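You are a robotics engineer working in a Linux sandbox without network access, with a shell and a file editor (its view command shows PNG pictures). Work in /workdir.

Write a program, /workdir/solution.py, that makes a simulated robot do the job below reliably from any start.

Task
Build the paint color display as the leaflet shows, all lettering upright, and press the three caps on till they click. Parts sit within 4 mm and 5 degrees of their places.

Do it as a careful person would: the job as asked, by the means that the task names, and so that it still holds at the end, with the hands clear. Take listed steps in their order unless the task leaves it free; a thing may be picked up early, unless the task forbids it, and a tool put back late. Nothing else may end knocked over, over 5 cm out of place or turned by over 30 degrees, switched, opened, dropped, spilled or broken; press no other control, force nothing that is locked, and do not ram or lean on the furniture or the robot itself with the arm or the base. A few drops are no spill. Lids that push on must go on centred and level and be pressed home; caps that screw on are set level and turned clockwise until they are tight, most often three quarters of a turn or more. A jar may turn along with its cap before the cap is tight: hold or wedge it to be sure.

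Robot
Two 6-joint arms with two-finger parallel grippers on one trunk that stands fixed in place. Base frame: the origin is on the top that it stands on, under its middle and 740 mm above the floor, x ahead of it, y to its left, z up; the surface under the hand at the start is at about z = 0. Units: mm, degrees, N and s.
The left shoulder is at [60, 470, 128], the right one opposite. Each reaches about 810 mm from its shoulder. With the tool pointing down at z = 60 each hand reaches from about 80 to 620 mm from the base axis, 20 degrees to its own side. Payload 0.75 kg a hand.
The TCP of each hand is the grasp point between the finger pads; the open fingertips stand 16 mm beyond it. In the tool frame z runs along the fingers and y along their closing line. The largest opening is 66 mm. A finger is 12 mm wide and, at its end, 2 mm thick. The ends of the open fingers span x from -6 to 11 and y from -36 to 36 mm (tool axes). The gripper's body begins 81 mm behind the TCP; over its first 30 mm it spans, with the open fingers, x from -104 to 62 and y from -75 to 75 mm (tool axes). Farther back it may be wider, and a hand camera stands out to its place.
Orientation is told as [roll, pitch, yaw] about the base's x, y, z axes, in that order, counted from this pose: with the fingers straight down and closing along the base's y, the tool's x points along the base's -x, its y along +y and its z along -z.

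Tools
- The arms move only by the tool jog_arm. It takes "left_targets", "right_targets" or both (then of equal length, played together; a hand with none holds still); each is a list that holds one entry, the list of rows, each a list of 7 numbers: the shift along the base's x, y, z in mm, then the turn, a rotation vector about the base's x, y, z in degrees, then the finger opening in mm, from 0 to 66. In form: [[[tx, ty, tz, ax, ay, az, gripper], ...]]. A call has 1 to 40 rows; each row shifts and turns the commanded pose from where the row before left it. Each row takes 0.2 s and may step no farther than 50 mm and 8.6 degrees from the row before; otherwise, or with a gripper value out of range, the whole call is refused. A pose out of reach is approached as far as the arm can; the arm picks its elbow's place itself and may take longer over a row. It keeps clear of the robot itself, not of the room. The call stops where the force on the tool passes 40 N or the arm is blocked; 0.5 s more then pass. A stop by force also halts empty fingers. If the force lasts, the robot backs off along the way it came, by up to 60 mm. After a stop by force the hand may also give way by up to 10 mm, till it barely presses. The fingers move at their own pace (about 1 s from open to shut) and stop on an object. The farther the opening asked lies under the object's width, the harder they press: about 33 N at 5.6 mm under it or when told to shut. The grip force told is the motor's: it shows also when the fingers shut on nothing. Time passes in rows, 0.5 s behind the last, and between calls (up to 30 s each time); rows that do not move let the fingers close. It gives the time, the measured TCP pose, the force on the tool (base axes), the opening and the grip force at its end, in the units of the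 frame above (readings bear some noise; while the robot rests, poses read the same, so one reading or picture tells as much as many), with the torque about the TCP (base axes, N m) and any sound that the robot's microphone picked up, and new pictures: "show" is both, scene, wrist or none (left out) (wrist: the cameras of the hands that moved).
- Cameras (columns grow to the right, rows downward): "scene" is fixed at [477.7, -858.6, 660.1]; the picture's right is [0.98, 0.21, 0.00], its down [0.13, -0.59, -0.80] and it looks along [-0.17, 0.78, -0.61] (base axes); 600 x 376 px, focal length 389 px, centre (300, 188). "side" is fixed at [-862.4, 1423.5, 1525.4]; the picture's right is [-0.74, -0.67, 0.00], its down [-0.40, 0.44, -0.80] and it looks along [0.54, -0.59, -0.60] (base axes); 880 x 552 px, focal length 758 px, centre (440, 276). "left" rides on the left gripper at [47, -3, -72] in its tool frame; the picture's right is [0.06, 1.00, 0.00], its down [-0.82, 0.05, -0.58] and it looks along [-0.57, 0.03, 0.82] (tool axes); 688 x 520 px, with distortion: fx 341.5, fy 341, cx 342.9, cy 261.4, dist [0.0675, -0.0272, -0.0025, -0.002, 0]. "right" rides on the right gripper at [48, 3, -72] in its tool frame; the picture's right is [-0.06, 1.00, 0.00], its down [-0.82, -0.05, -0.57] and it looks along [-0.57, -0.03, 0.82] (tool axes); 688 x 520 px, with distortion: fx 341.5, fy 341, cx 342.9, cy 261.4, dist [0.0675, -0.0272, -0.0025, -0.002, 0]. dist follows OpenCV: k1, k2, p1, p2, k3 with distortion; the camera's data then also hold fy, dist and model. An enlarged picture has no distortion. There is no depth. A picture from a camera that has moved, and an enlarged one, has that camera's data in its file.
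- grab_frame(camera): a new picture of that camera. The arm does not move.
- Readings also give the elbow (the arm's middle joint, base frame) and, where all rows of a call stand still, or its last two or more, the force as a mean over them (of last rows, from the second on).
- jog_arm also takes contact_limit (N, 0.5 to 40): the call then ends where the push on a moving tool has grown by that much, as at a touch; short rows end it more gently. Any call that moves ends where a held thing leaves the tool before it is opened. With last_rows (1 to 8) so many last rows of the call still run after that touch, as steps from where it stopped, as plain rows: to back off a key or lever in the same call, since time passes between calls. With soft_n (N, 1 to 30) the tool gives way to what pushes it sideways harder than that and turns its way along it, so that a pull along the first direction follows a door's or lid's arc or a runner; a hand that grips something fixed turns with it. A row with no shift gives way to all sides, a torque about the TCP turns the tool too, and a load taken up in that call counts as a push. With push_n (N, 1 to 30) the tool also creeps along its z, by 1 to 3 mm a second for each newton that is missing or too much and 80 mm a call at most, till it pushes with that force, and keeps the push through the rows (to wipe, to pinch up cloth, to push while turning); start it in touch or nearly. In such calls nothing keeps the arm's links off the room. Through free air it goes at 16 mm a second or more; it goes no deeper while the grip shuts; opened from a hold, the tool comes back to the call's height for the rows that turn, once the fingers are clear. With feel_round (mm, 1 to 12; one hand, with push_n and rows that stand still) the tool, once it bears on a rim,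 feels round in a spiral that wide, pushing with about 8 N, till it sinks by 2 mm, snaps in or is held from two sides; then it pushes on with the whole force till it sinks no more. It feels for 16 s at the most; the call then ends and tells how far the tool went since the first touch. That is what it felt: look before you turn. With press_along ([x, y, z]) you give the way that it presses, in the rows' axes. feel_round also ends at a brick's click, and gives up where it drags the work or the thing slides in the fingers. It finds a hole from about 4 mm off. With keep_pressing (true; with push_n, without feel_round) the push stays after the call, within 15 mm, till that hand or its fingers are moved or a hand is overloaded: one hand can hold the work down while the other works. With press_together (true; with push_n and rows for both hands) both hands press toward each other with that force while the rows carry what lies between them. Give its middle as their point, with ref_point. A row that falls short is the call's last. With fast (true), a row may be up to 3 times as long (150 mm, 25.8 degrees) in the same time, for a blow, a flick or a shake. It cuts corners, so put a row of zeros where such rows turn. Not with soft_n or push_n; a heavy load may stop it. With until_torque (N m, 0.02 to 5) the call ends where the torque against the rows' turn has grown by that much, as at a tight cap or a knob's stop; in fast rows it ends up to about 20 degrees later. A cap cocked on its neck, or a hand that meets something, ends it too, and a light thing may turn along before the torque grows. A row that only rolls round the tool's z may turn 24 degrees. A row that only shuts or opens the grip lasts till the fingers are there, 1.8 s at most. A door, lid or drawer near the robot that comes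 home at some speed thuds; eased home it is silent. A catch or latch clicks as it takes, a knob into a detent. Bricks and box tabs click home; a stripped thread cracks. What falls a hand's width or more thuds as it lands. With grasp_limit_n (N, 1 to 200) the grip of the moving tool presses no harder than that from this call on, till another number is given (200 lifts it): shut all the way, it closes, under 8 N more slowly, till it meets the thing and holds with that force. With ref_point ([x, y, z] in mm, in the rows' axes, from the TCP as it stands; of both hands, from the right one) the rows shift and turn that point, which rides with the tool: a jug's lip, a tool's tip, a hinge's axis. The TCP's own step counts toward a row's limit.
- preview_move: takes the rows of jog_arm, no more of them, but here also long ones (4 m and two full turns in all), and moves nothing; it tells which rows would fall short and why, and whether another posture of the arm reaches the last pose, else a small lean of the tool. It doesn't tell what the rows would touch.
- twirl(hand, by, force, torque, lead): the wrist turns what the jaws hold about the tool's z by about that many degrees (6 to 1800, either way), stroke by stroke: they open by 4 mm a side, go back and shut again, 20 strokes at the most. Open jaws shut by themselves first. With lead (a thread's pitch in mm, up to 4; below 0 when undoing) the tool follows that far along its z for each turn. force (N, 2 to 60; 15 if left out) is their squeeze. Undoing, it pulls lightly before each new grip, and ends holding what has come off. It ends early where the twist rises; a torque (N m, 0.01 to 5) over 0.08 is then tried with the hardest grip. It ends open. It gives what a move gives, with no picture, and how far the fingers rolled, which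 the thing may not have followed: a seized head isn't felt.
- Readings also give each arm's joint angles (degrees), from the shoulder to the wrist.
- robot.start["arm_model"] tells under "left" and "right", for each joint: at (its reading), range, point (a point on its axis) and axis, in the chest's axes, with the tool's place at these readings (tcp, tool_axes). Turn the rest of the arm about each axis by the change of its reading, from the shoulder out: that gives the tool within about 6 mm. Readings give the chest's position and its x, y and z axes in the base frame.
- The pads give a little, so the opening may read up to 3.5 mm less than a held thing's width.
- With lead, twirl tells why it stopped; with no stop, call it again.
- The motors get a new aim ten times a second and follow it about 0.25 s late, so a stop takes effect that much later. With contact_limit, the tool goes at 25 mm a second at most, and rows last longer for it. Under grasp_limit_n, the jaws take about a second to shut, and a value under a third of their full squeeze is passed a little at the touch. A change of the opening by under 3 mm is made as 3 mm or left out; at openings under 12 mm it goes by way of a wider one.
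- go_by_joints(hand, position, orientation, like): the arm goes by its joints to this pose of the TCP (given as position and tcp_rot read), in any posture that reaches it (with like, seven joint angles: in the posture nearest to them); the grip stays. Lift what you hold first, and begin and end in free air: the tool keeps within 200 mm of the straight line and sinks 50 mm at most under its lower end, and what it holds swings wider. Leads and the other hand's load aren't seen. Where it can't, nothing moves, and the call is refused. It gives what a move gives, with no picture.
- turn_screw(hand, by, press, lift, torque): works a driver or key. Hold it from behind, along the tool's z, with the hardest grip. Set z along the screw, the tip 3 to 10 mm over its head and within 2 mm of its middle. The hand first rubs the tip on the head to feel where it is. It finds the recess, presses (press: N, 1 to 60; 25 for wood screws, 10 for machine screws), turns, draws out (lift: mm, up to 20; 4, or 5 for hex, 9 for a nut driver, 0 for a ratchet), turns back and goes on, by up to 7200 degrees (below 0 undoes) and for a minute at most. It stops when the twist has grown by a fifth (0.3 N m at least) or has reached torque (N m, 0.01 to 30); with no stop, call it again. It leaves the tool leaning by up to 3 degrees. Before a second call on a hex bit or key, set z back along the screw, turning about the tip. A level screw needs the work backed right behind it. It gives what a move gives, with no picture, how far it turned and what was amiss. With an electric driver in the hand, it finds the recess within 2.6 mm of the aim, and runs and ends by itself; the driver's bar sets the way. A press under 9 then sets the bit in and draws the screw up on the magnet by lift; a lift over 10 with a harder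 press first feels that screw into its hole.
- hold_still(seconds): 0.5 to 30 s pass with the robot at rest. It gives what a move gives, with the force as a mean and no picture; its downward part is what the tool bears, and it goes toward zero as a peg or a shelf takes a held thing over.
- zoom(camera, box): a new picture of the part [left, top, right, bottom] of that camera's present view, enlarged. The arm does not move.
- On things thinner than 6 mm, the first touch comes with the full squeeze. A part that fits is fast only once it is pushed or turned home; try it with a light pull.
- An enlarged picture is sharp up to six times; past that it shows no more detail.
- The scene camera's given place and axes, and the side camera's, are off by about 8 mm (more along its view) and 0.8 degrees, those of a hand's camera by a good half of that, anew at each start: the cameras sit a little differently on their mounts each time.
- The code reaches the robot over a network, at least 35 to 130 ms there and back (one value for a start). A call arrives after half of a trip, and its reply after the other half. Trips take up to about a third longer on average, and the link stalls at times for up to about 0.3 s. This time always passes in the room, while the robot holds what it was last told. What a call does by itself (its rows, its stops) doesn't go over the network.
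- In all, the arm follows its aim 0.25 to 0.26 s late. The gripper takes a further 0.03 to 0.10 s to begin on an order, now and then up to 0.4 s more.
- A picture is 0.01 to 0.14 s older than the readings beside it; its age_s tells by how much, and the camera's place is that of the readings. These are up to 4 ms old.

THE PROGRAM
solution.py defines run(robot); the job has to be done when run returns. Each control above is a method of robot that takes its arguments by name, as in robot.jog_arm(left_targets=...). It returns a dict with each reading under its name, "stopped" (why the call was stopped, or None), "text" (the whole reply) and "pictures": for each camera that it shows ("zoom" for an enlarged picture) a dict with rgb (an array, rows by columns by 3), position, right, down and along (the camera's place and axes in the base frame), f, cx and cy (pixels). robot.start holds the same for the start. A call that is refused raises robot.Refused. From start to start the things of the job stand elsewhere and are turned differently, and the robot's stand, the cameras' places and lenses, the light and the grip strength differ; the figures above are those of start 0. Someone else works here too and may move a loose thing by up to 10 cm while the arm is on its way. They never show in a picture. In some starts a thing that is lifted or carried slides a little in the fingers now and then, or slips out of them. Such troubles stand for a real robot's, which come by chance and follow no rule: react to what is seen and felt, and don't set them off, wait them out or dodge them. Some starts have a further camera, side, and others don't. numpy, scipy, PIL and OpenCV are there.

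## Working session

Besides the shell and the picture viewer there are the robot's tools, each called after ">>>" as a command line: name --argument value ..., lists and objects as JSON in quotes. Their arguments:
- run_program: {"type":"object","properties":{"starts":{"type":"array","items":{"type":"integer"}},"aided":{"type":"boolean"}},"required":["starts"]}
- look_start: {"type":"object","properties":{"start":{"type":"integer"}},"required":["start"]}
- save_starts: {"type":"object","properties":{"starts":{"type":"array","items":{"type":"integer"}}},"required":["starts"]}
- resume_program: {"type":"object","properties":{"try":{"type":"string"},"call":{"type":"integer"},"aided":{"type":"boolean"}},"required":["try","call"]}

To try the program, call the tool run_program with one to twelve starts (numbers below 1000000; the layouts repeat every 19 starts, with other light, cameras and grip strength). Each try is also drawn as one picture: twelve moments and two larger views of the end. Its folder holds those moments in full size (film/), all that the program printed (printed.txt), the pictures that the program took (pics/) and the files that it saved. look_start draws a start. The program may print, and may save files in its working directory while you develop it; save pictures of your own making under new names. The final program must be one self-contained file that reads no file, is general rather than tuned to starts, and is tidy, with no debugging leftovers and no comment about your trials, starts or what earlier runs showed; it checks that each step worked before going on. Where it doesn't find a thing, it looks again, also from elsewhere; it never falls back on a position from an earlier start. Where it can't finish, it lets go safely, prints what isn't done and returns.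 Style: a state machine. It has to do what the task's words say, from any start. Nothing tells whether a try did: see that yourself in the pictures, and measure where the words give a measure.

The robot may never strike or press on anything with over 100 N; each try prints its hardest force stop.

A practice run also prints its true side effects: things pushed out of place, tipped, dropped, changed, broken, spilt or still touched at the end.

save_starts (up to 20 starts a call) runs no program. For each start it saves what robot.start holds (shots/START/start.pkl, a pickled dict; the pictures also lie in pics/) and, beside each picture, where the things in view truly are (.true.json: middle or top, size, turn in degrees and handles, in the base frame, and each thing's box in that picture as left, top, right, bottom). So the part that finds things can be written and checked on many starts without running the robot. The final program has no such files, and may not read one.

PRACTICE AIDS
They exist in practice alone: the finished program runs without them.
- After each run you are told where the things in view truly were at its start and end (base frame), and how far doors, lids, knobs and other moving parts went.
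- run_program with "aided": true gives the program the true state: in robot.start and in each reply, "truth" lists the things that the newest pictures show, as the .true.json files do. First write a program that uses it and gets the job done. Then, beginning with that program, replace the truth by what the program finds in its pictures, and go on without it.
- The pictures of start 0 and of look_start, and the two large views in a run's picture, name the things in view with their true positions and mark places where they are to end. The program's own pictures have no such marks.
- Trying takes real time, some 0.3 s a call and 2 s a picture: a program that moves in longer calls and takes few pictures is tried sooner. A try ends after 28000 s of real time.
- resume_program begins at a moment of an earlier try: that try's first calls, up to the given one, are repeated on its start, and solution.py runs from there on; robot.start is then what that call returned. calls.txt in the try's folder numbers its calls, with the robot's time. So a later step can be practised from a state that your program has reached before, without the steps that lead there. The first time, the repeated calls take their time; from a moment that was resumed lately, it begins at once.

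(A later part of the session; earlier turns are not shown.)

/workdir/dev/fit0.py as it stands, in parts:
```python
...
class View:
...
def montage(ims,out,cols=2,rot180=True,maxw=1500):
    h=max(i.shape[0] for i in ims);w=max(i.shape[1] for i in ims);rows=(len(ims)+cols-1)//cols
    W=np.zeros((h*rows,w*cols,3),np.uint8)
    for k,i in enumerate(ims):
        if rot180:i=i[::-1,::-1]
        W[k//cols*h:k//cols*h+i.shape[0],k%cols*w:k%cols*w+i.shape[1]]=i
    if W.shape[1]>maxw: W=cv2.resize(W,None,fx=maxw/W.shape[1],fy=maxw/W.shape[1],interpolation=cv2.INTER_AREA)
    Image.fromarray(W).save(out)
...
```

```bash
cd /workdir; ls; ls dev runs; cat dev/kin.py; wc -l dev/*.py; cat solution.py
```

```text
dev
pics
runs
shots
solution.py
start0
dev:
__pycache__
cal1.pkl
fit0.py
kin.py
mont.py
xlib.py

runs:
002_start1
003_start0
004_start0
005_start0
005_start19
005_start38
006_start0
007_start3
008_start1
008_start104
008_start12
008_start13
008_start15
008_start16
008_start218
008_start5
008_start6
008_start8
import numpy as np, cv2
def rot(v):
    return cv2.Rodrigues(np.asarray(v,float))[0]
def unrot(R):
    from scipy.spatial.transform import Rotation
    return Rotation.from_matrix(R).as_rotvec()
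def rx(a): c,s=np.cos(a),np.sin(a); return np.array([[1,0,0],[0,c,-s],[0,s,c]])
def ry(a): c,s=np.cos(a),np.sin(a); return np.array([[c,0,s],[0,1,0],[-s,0,c]])
def rz(a): c,s=np.cos(a),np.sin(a); return np.array([[c,-s,0],[s,c,0],[0,0,1]])
def pose(R=None,p=(0,0,0)):
    T=np.eye(4)
    if R is not None: T[:3,:3]=R
    T[:3,3]=p; return T
def inv(T):
    return pose(T[:3,:3].T,-T[:3,:3].T@T[:3,3])
DOWN=np.diag([-1.,1,-1])
def read_pose(r,h):
    a,b,c=np.radians(r[h+'_tcp_rot'])
    return pose(rz(c)@ry(b)@rx(a)@DOWN,r[h+'_position'])
SH={'left':np.array([60,470,128.1]),'right':np.array([60,-470,128.1])}
UP=305.9; BEND=np.radians(11.22); FORE=300.; HAND=199.72
# own joint convention: q=[yaw,shoulder,elbow,forearm roll,wrist pitch,tool roll]
def frames(h,q):
    R1=rz(q[0]); R2=R1@ry(q[1]); e=SH[h]+R2@[UP*np.sin(BEND),0,UP*np.cos(BEND)]
    R3=R2@ry(q[2]); w=e+R3@[0,0,FORE]
    R4=R3@rz(q[3]); R5=R4@ry(q[4]); R6=R5@rz(q[5])
    axes=np.array([R1[:,2],R1[:,1],R2[:,1],R3[:,2],R4[:,1],R5[:,2]])
    pts=np.array([SH[h],SH[h],e,w,w,w])
    return pose(R6,w+HAND*R6[:,2]),axes,pts
def fk(h,q): return frames(h,q)[0]
def ik(h,T,near=None):
    w=T[:3,3]-HAND*T[:3,2]-SH[h]
    r=np.hypot(w[0],w[1]); d=np.linalg.norm(w)
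    c=(d*d-UP*UP-FORE*FORE)/(2*UP*FORE)
    if abs(c)>1: return None
    e=np.arccos(c)
    q0=np.arctan2(w[1],w[0]); q1=np.arctan2(r,w[2])-np.arctan2(FORE*np.sin(e),UP+FORE*c)-BEND; q2=e+BEND
    M=(rz(q0)@ry(q1+q2)).T@T[:3,:3]
    q4=np.arccos(np.clip(M[2,2],-1,1)); q3=np.arctan2(M[1,2],M[0,2]); q5=np.arctan2(M[2,1],-M[2,0])
    return np.array([q0,q1,q2,q3,q4,q5])
  127 dev/fit0.py
   40 dev/kin.py
   11 dev/mont.py
   35 dev/xlib.py
  213 total
import sys; sys.path.insert(0,'/workdir/dev')
from xlib import *
import kin, cv2
def run(robot):
    x=X(robot); out=[]
    def keep(h):
        z=robot.grab_frame(camera=h); p=dict(z['pictures'][h]); out.append((h,p,{a:b for a,b in x.r.items() if a not in('pictures','truth')},z['truth']))
    def go(h,p,pitch,yaw):
        x.to(h,p,cam_R(pitch,yaw),frm='cmd',step=40); x.r=robot.hold_still(seconds=.5); x.show(h)
    go('left',[300,330,290],0,0)
    for h,s in (('right',-1),('left',1)):
        go(h,[330,s*130,280],0,0); keep(h)
        for p,pitch,yaw in (([230,s*60,280],5,0),([130,s*170,290],22,0),([190,s*330,290],15,0),([260,s*500,290],0,0),([400,s*480,290],0,0),([400,s*260,290],0,0),([280,s*300,300],0,0)):
            go(h,p,pitch,yaw); keep(h)
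    for cam in('scene','side'):
        z=robot.grab_frame(camera=cam); out.append((cam,dict(z['pictures'][cam]),{a:b for a,b in x.r.items() if a not in('pictures','truth')},z['truth']))
    pickle.dump(out,open('survey.pkl','wb'))
    print(' '*3000)
```

```bash
cd /workdir; cat dev/fit0.py; cat dev/xlib.py; cat dev/mont.py
```

```text
import sys; sys.path.insert(0,'/workdir/dev')
from kin import *
import pickle
from scipy.ndimage import map_coordinates
from PIL import Image
np.set_printoptions(precision=2,suppress=True,linewidth=200)
class View:
    def __init__(s,p):
        rgb=p['rgb']; s.f,s.cx,s.cy=p['f'],p['cx'],p['cy']
        if 'dist' in p:
            K=np.array([[p['f'],0,p['cx']],[0,p['fy'],p['cy']],[0,0,1]]); K2=K.copy(); K2[1,1]=p['f']
            rgb=cv2.undistort(rgb,K,np.asarray(p['dist'],float),None,K2)
        s.rgb=rgb; s.img=cv2.GaussianBlur(np.log(rgb.astype(np.float32)+25),(0,0),.7)
        R=np.array([p['right'],p['down'],p['along']]).T; U,_,V=np.linalg.svd(R)
        s.C=pose(U@V,p['position']); s.h,s.w=rgb.shape[:2]
        s.block=np.zeros((s.h,s.w),bool)
    def px(s,P): return P[...,:2]/P[...,2:]*s.f+[s.cx,s.cy]
    def ray(s,uv):
        uv=np.asarray(uv,float); return np.concatenate([(uv-[s.cx,s.cy])/s.f,np.ones(uv.shape[:-1]+(1,))],-1)
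def ap(T,P): return np.asarray(P)@T[:3,:3].T+T[:3,3]
def tw(x): return pose(rot(x[3:6]),x[:3])
def rect(x0,x1,y0,y1,z): 
    c=[(x0,y0,z),(x1,y0,z),(x1,y1,z),(x0,y1,z)]; return [(c[i],c[(i+1)%4]) for i in range(4)]
def box_edges(lo,hi):
    out=[]
    for a in range(3):
        b,c=(a+1)%3,(a+2)%3
        for sb in(0,1):
            for sc in(0,1):
                p=np.zeros(3);p[b]=(lo,hi)[sb][b];p[c]=(lo,hi)[sc][c];q=p.copy();p[a]=lo[a];q[a]=hi[a]
                out.append((p,q,np.eye(3)[b]*(2*sb-1),np.eye(3)[c]*(2*sc-1)))
    return out
def sample(edges,ns):
    P=[];D=[];N1=[];N2=[];I=[]
    for i,((p,q,n1,n2),n) in enumerate(zip(edges,ns)):
        p=np.array(p,float);q=np.array(q,float);t=(np.arange(n)+1)/(n+1)
        P.append(p+t[:,None]*(q-p));D.append(np.tile((q-p)/np.linalg.norm(q-p),(n,1)));N1.append(np.tile(n1,(n,1)));N2.append(np.tile(n2,(n,1)));I+=[i]*n
    return np.vstack(P),np.vstack(D),np.vstack(N1),np.vstack(N2),np.array(I)
def search(v,uv,t,R,half=2,K=3):
    n=np.stack([-t[:,1],t[:,0]],1); s=np.arange(-R-2,R+3); a=np.arange(-half,half+1)*1.2
    G=uv[:,None,None]+s[None,:,None,None]*n[:,None,None]+a[None,None,:,None]*t[:,None,None]
    G=G.reshape(len(uv),-1,2).astype(np.float32)
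    pr=cv2.remap(v.img,G[...,0],G[...,1],cv2.INTER_LINEAR,borderMode=cv2.BORDER_REPLICATE).reshape(len(uv),len(s),len(a),3).mean(2)
    g=np.linalg.norm(pr[:,2:]-pr[:,:-2],axis=2)
    c=g[:,1:-1]; pk=(c>=g[:,:-2])&(c>g[:,2:]); sc=np.where(pk,c,0)
    sub=.5*(g[:,:-2]-g[:,2:])/np.minimum(g[:,:-2]-2*c+g[:,2:],-1e-6)
    k=np.argsort(-sc,1)[:,:K]; r=np.arange(len(uv))[:,None]
    return n,k-R+sub[r,k],sc[r,k]
def fit(v,model,x,prior,ranges=(30,15,8,4,3),thr=.05,draw=None):
    """model(x)->P,D (camera frame),vis,I ; prior(x)->residuals"""
    for R in ranges:
        P,D,vis,I=model(x); uv=v.px(P); t=v.px(P+D*.1)-uv; t/=np.linalg.norm(t,axis=1)[:,None]+1e-12
        ok=vis&(P[:,2]>20)&(uv[:,0]>4)&(uv[:,0]<v.w-5)&(uv[:,1]>4)&(uv[:,1]<v.h-5)
        ok[ok]=~v.block[uv[ok,1].astype(int),uv[ok,0].astype(int)]
        if ok.sum()<10: return x,0,None
        n,off,st=search(v,uv[ok],t[ok],R); base=(uv[ok]*n).sum(1)[:,None]+off
        for it in range(6):
            sig=max(.6,R/2*.75**it)
            f=lambda x:(v.px(model(x)[0][ok])*n).sum(1)
            f0=f(x); d=f0[:,None]-base
            w=np.where(st>thr,np.minimum(st,.3)/.3,0)/(1+(d/sig)**2)**2
            k=w.argmax(1); r=np.arange(len(k)); w=w[r,k]; d=d[r,k]
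            eps=1e-4; E=np.eye(len(x))*eps
            J=np.stack([(f(x+e)-f0)/eps for e in E],1); p0=prior(x); Jp=np.stack([(prior(x+e)-p0)/eps for e in E],1)
            H=(J.T*w)@J/sig**2/4+Jp.T@Jp
            x=x-np.linalg.solve(H,(J.T*w)@d/sig**2/4+Jp.T@p0)
    good=(np.abs(d)<1.2)&(st[r,k]>thr)
    return x,good.mean(),dict(uv=uv[ok],n=n,d=d,good=good,I=I[ok],H=H,st=st[r,k])
def overlay(v,info,scale=1):
    im=cv2.resize(np.clip(v.rgb*1.4,0,255).astype(np.uint8),None,fx=scale,fy=scale)
    if info:
      for u,g in zip(info['uv'],info['good']): cv2.circle(im,tuple(np.round((u+.5)*scale-.5).astype(int)),1,(0,255,0) if g else (255,0,0),-1)
    return im
def montage(ims,out,cols=2,rot180=True,maxw=1500):
    h=max(i.shape[0] for i in ims);w=max(i.shape[1] for i in ims);rows=(len(ims)+cols-1)//cols
    W=np.zeros((h*rows,w*cols,3),np.uint8)
    for k,i in enumerate(ims):
        if rot180:i=i[::-1,::-1]
        W[k//cols*h:k//cols*h+i.shape[0],k%cols*w:k%cols*w+i.shape[1]]=i
    if W.shape[1]>maxw: W=cv2.resize(W,None,fx=maxw/W.shape[1],fy=maxw/W.shape[1],interpolation=cv2.INTER_AREA)
    Image.fromarray(W).save(out)
def finger_block(v):
    if v.f<360:
        for poly in ([[0,235],[225,180],[240,240],[110,520],[0,520]],[[688,240],[448,180],[440,230],[590,520],[688,520]]):
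            m=np.zeros((v.h,v.w),np.uint8); cv2.fillPoly(m,[np.array(poly)],1); v.block|=cv2.dilate(m,np.ones((15,15)))>0
def edge_maps(v,spread=5):
    if hasattr(v,'maps'): return v.maps
    gx=cv2.Sobel(v.img,cv2.CV_32F,1,0,ksize=3)/4; gy=cv2.Sobel(v.img,cv2.CV_32F,0,1,ksize=3)/4
    xx=(gx*gx).sum(2);yy=(gy*gy).sum(2);xy=(gx*gy).sum(2)
    mag=np.sqrt(xx+yy); ang=.5*np.arctan2(2*xy,xx-yy)
    s=np.clip((mag-.04)/.15,0,1); M=[]
    for k in range(12):
        m=(s*np.cos(ang-k*np.pi/12)**16).astype(np.float32)
        m=cv2.GaussianBlur(cv2.dilate(m,np.ones((spread,spread))),(0,0),1.2); m[v.block]=.15
        M.append(np.pad(m,1,constant_values=.15))
    v.maps=np.array(M); return v.maps
def coarse(v,model,x,L,top=4,maxn=30000):
    """L: sqrt covariance (columns)"""
    P,D,vis,I=model(x); uv=v.px(P); ok=vis&(P[:,2]>20)&(uv[:,0]>-40)&(uv[:,0]<v.w+40)&(uv[:,1]>-40)&(uv[:,1]<v.h+40)
    idx=np.flatnonzero(ok); idx=idx[::max(1,len(idx)//120)]
    t=v.px(P+D*.1)[idx]-uv[idx]; o=np.round((np.arctan2(t[:,1],t[:,0])+np.pi/2)/(np.pi/12)).astype(int)%12
    J=np.stack([(v.px(model(x+L[:,i]*1e-3)[0][idx])-uv[idx]).ravel()*1e3 for i in range(L.shape[1])],1)
    U,s,Vt=np.linalg.svd(J,full_matrices=False); s=s/np.sqrt(len(idx))
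    step=4.
    while np.prod(2*np.floor(2.5*s/step)+1)>maxn: step*=1.1
    n=np.floor(2.5*s/step).astype(int)
    Z=np.stack(np.meshgrid(*[np.arange(-a,a+1)*step/b for a,b in zip(n,s)],indexing='ij'),-1).reshape(-1,len(s))
    Z=Z[(Z**2).sum(1)<9]@Vt
    G=(Z@J.T).reshape(len(Z),-1,2)+uv[idx]
    M=edge_maps(v); sc=M[o[None],np.clip(G[...,1]+1.5,0,v.h+1).astype(int),np.clip(G[...,0]+1.5,0,v.w+1).astype(int)].mean(1)-.005*(Z**2).sum(1)
    out=[]
    for _ in range(top):
        k=sc.argmax(); out.append(x+L@Z[k]); sc[np.sqrt(((G-G[k])**2).sum(2).mean(1))<2.5*step]=-1
    return out
def gfit(v,model,x0,L,top=3):
    Li=np.linalg.inv(L); best=None
    for x in coarse(v,model,x0,L,top):
        r=fit(v,model,x,lambda x:Li@(x-x0),ranges=(10,5,3))
        if r[2] is not None and (best is None or r[2]['good'].sum()>best[2]['good'].sum()): best=r
    return best
Z=np.array([0,0,1.])
def plinth_edges():
    E=box_edges([-135,-50,0],[135,50,34]); ns=[30]*4+[14]*4+[5]*4
    for x in(-100,0,100):
        E+=[(p,q,Z,Z) for p,q in rect(x-9.7,x+9.7,14-6.5,14+6.5,33.5)]; ns+=[4,3,4,3]
    E+=[(p,q,Z,Z) for p,q in rect(-61,61,-37,-27,33.5)]; ns+=[15,2,15,2]
    return sample(E,ns)
"""exploration helpers"""
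import numpy as np, pickle
from scipy.spatial.transform import Rotation as Rot
R0=np.diag([-1.,1,-1])
def rot_of(rpy): return Rot.from_euler('xyz',rpy,degrees=True).as_matrix()@R0
def rpy_of(R): return Rot.from_matrix(R@R0.T).as_euler('xyz',degrees=True)
def rv(v): return Rot.from_rotvec(np.radians(v)).as_matrix()
def logR(R): return np.degrees(Rot.from_matrix(R).as_rotvec())
class X:
    def __init__(s,robot):
        s.robot=robot; s.r=robot.start; s.log=[]; s.grip={'left':66,'right':66}
        s.cmd={h:s.pose(h) for h in('left','right')}
    def pose(s,h): return np.array(s.r[h+'_position']),rot_of(s.r[h+'_tcp_rot'])
    def jog(s,h,rows,**k):
        s.r=s.robot.jog_arm(**{h+'_targets':[[[float(x) for x in r] for r in rows]]},**k)
        s.log.append(('jog',h,rows,k,{a:b for a,b in s.r.items() if a!='pictures'}))
        return s.r
    def to(s,h,p,R,step=40,frm='meas',**k):
        p0,Rr=s.pose(h) if frm=='meas' else s.cmd[h]
        d=np.array(p,float)-p0; w=logR(R@Rr.T)
        n=int(max(1,np.ceil(np.linalg.norm(d)/step),np.ceil(np.linalg.norm(w)/8)))
        s.cmd[h]=(np.array(p,float),R)
        return s.jog(h,[[*(d/n),*(w/n),s.grip[h]]]*n,**k)
    def show(s,h,tag=''):
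        r=s.r
        print(tag,r['time_s'],r[h+'_position'],r[h+'_tcp_rot'],'F',r[h+'_force'],'g',r[h+'_gripper_width'],r[h+'_grasp_force'],'q',r[h+'_joint angles'],r['stopped'],[ (k,v) for k,v in r.items() if 'reach' in k or 'sound' in k])
    def pic(s,cam,box=None,tag=''):
        z=s.robot.grab_frame(camera=cam) if box is None else s.robot.zoom(camera=cam,box=[int(b) for b in box])
        p=z['pictures'][cam if box is None else 'zoom']
        s.log.append(('pic',cam,box,tag,p,z.get('truth'),{a:b for a,b in s.r.items() if a not in('pictures','truth')},z['text']))
        return p
    def save(s): pickle.dump(s.log,open('log.pkl','wb'))
def cam_R(look,yaw):
    """tool rotation: pitch by `look` about tool y, yaw about z"""
    return rv([0,0,yaw])@rv([0,look,0])@R0
import sys
from PIL import Image
# mont.py out cols rot files...
out,cols,rot=sys.argv[1],int(sys.argv[2]),int(sys.argv[3])
ims=[Image.open(f).convert('RGB').rotate(rot) for f in sys.argv[4:]]
w=max(i.width for i in ims);h=max(i.height for i in ims)
rows=(len(ims)+cols-1)//cols
W=Image.new('RGB',(w*cols,h*rows))
for k,i in enumerate(ims): W.paste(i,((k%cols)*w,(k//cols)*h))
if W.width>1500: W=W.resize((1500,W.height*1500//W.width),Image.LANCZOS)
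W.save(out)
```

```bash
cd /workdir; cat > /tmp/v.py <<'E'
import sys; sys.path.insert(0,'/workdir/dev')
from fit0 import *
s=sys.argv[1]
L=pickle.load(open(f'/workdir/runs/008_start{s}/survey.pkl','rb'))
montage([View(p).rgb for c,p,r,t in L[:16]],'/tmp/m.png',cols=4,maxw=2000)
E
python /tmp/v.py 6; grep -A17 -E "^(start )?6\b" /tmp/truth.txt | head -40
```

```text
start 6 ['left', 'right', 'scene', 'side']
   black sample slat      [488.0, 431.0, 16.0] [88.0, 10.0, 32.0] yaw -141.0 tilt 0 
   blue sample slat       [109.0, 173.0, 16.0] [88.0, 10.0, 32.0] yaw -47.0 tilt 0 
   china post cap         [112.0, -189.0, 12.0] [23.0, 23.0, 23.0] yaw 97.0 tilt 0 
   china post cap         [636.0, -331.0, 12.0] [23.0, 23.0, 23.0] yaw 18.0 tilt 0 
   display plinth         [390.0, -74.0, 17.0] [270.0, 100.0, 34.0] yaw -91.0 tilt 0 
   green sample slat      [387.0, 112.0, 16.0] [88.0, 10.0, 32.0] yaw -24.0 tilt 0 
   grooved post           [453.0, -408.0, 93.0] [24.0, 22.0, 176.0] yaw -91.0 tilt 0 
   grooved post           [454.0, -342.0, 93.0] [24.0, 22.0, 176.0] yaw -91.0 tilt 0 
   grooved post           [456.0, -276.0, 93.0] [24.0, 22.0, 176.0] yaw -91.0 tilt 0 
   orange sample slat     [365.0, 428.0, 16.0] [88.0, 10.0, 32.0] yaw 100.0 tilt 0 
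   pink sample slat       [204.0, 350.0, 16.0] [88.0, 10.0, 32.0] yaw 80.0 tilt 0 
   red sample slat        [480.0, 199.0, 16.0] [88.0, 10.0, 32.0] yaw 70.0 tilt 0 
   title sign             [225.0, -69.0, 28.0] [120.0, 8.0, 32.0] yaw 15.0 tilt 0 
   top rail               [198.0, -36.0, 6.0] [240.0, 28.0, 12.0] yaw -66.0 tilt 0 
   white sample slat      [214.0, 131.0, 16.0] [88.0, 10.0, 32.0] yaw -14.0 tilt 0 
   yellow sample slat     [492.0, 314.0, 16.0] [88.0, 10.0, 32.0] yaw -75.0 tilt 0 
start 7 ['left', 'right', 'scene', 'side']
```

View /tmp/m.png

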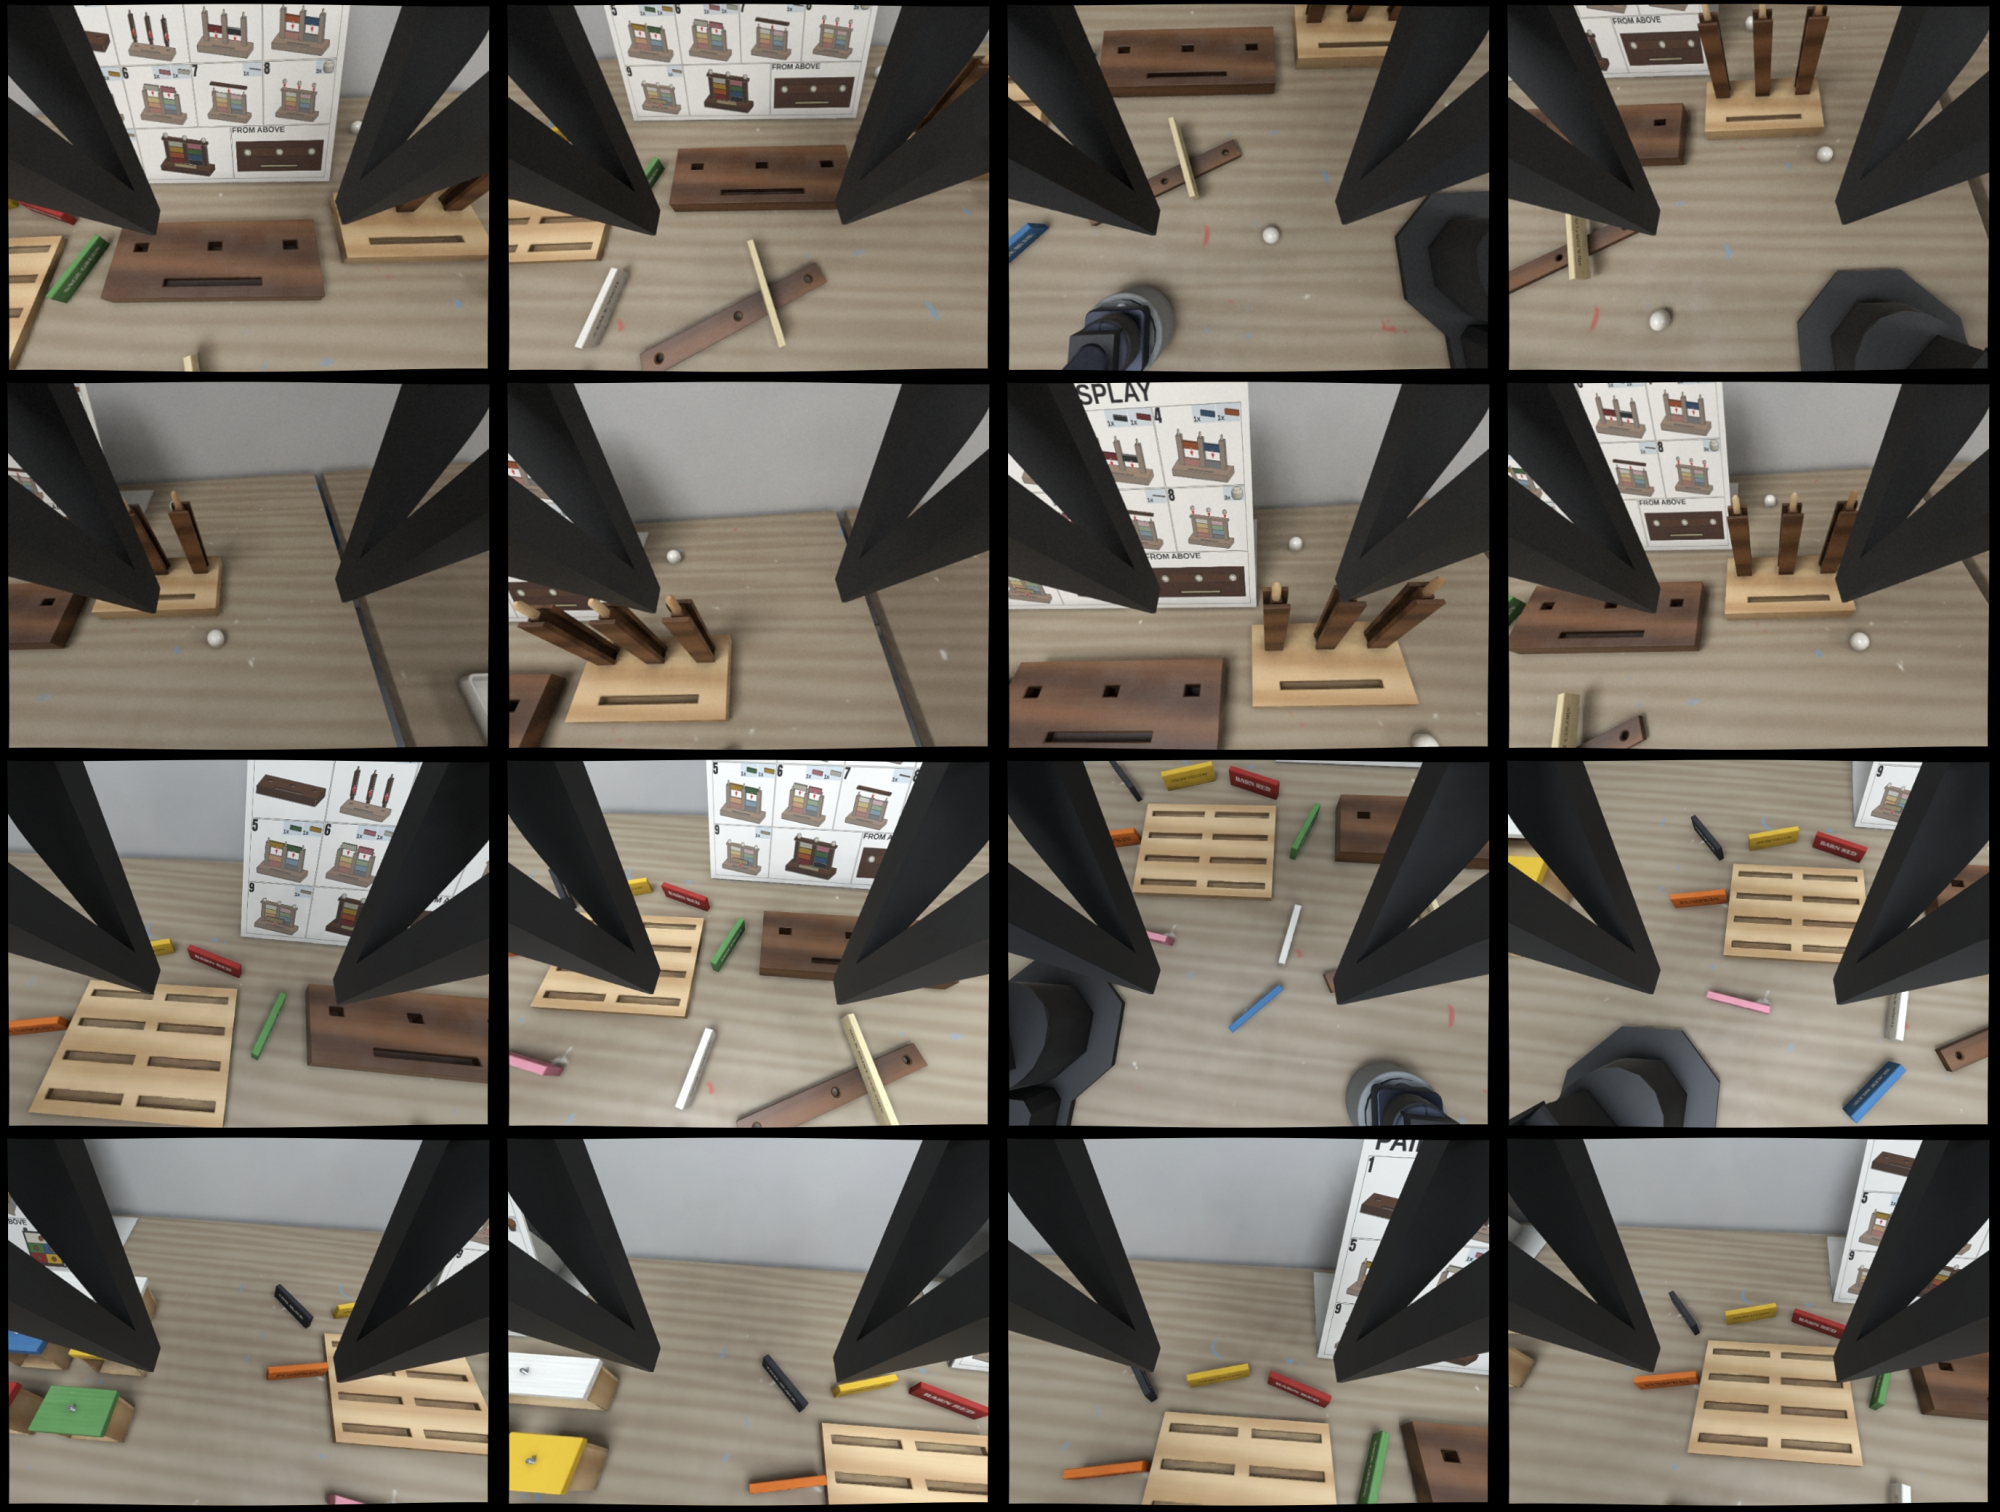

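```bash
cd /workdir; cat > /tmp/v.py <<'E'
import sys; sys.path.insert(0,'/workdir/dev')
from fit0 import *
L=pickle.load(open('/workdir/runs/004_start0/log.pkl','rb'))
P=[e for e in L if e[0]=='pic']
for i,e in enumerate(P): print(i,e[1],e[2],e[3],e[4]['f'],e[4]['position'],e[4]['along'])
print({k:v for k,v in P[0][4].items() if k!='rgb'})
print(P[0][5][:3])
montage([np.clip(View(e[4]).rgb*1.3,0,255).astype(np.uint8) for e in P],'/tmp/m.png',cols=5,maxw=2000)
E
python /tmp/v.py
```

```text
0 right None  341.5 [ 285.4 -340.4  316. ] [ 0.58 -0.01 -0.82]
1 right [230, 130, 460, 300]  1028.8 [ 285.3 -340.7  315.8] [ 0.58 -0.01 -0.82]
2 right None  341.5 [ 246.2 -342.4  163.1] [ 0.94 -0.04 -0.34]
3 right [230, 130, 460, 300]  1028.8 [ 246.  -342.5  162.7] [ 0.94 -0.04 -0.34]
4 right None  341.5 [ 270.7 -249.8  138.2] [ 0.58 -0.03 -0.82]
5 right [230, 80, 460, 250]  1028.8 [ 270.7 -249.8  137.9] [ 0.58 -0.03 -0.82]
6 right None  341.5 [333.5 -51.5 191.6] [ 0.56  0.05 -0.82]
7 right [230, 80, 460, 250]  1028.8 [333.6 -51.3 191.6] [ 0.56  0.05 -0.82]
8 right None  341.5 [186.9 -27.  188.2] [ 0.55 -0.16 -0.82]
9 right [230, 80, 460, 250]  1028.8 [186.7 -27.1 188.2] [ 0.55 -0.16 -0.82]
{'position': array([ 285.4, -340.4,  316. ]), 'right': array([0.06, 1.  , 0.03]), 'down': array([ 0.81, -0.06,  0.58]), 'along': array([ 0.58, -0.01, -0.82]), 'f': 341.5, 'cx': 342.9, 'cy': 261.4, 'fy': 341.0, 'dist': array([ 0.07, -0.03, -0.  , -0.  ,  0.  ]), 'model': 'radial', 'age_s': 0.029}
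[{'name': 'display plinth', 'centre': [399.0, -45.0, 17.0], 'size': [270.0, 100.0, 34.0], 'yaw': -80.0, 'tilt': 0, 'foot_top_z': [0.0, 34.0]}, {'name': 'title sign', 'centre': [535.0, -391.0, 16.0], 'size': [120.0, 8.0, 32.0], 'yaw': 105.0, 'tilt': 0, 'foot_top_z': [0.0, 32.0]}, {'name': 'top rail', 'centre': [233.0, -18.0, 6.0], 'size': [240.0, 28.0, 12.0], 'yaw': 78.0, 'tilt': 0, 'foot_top_z': [0.0, 12.0]}]
```

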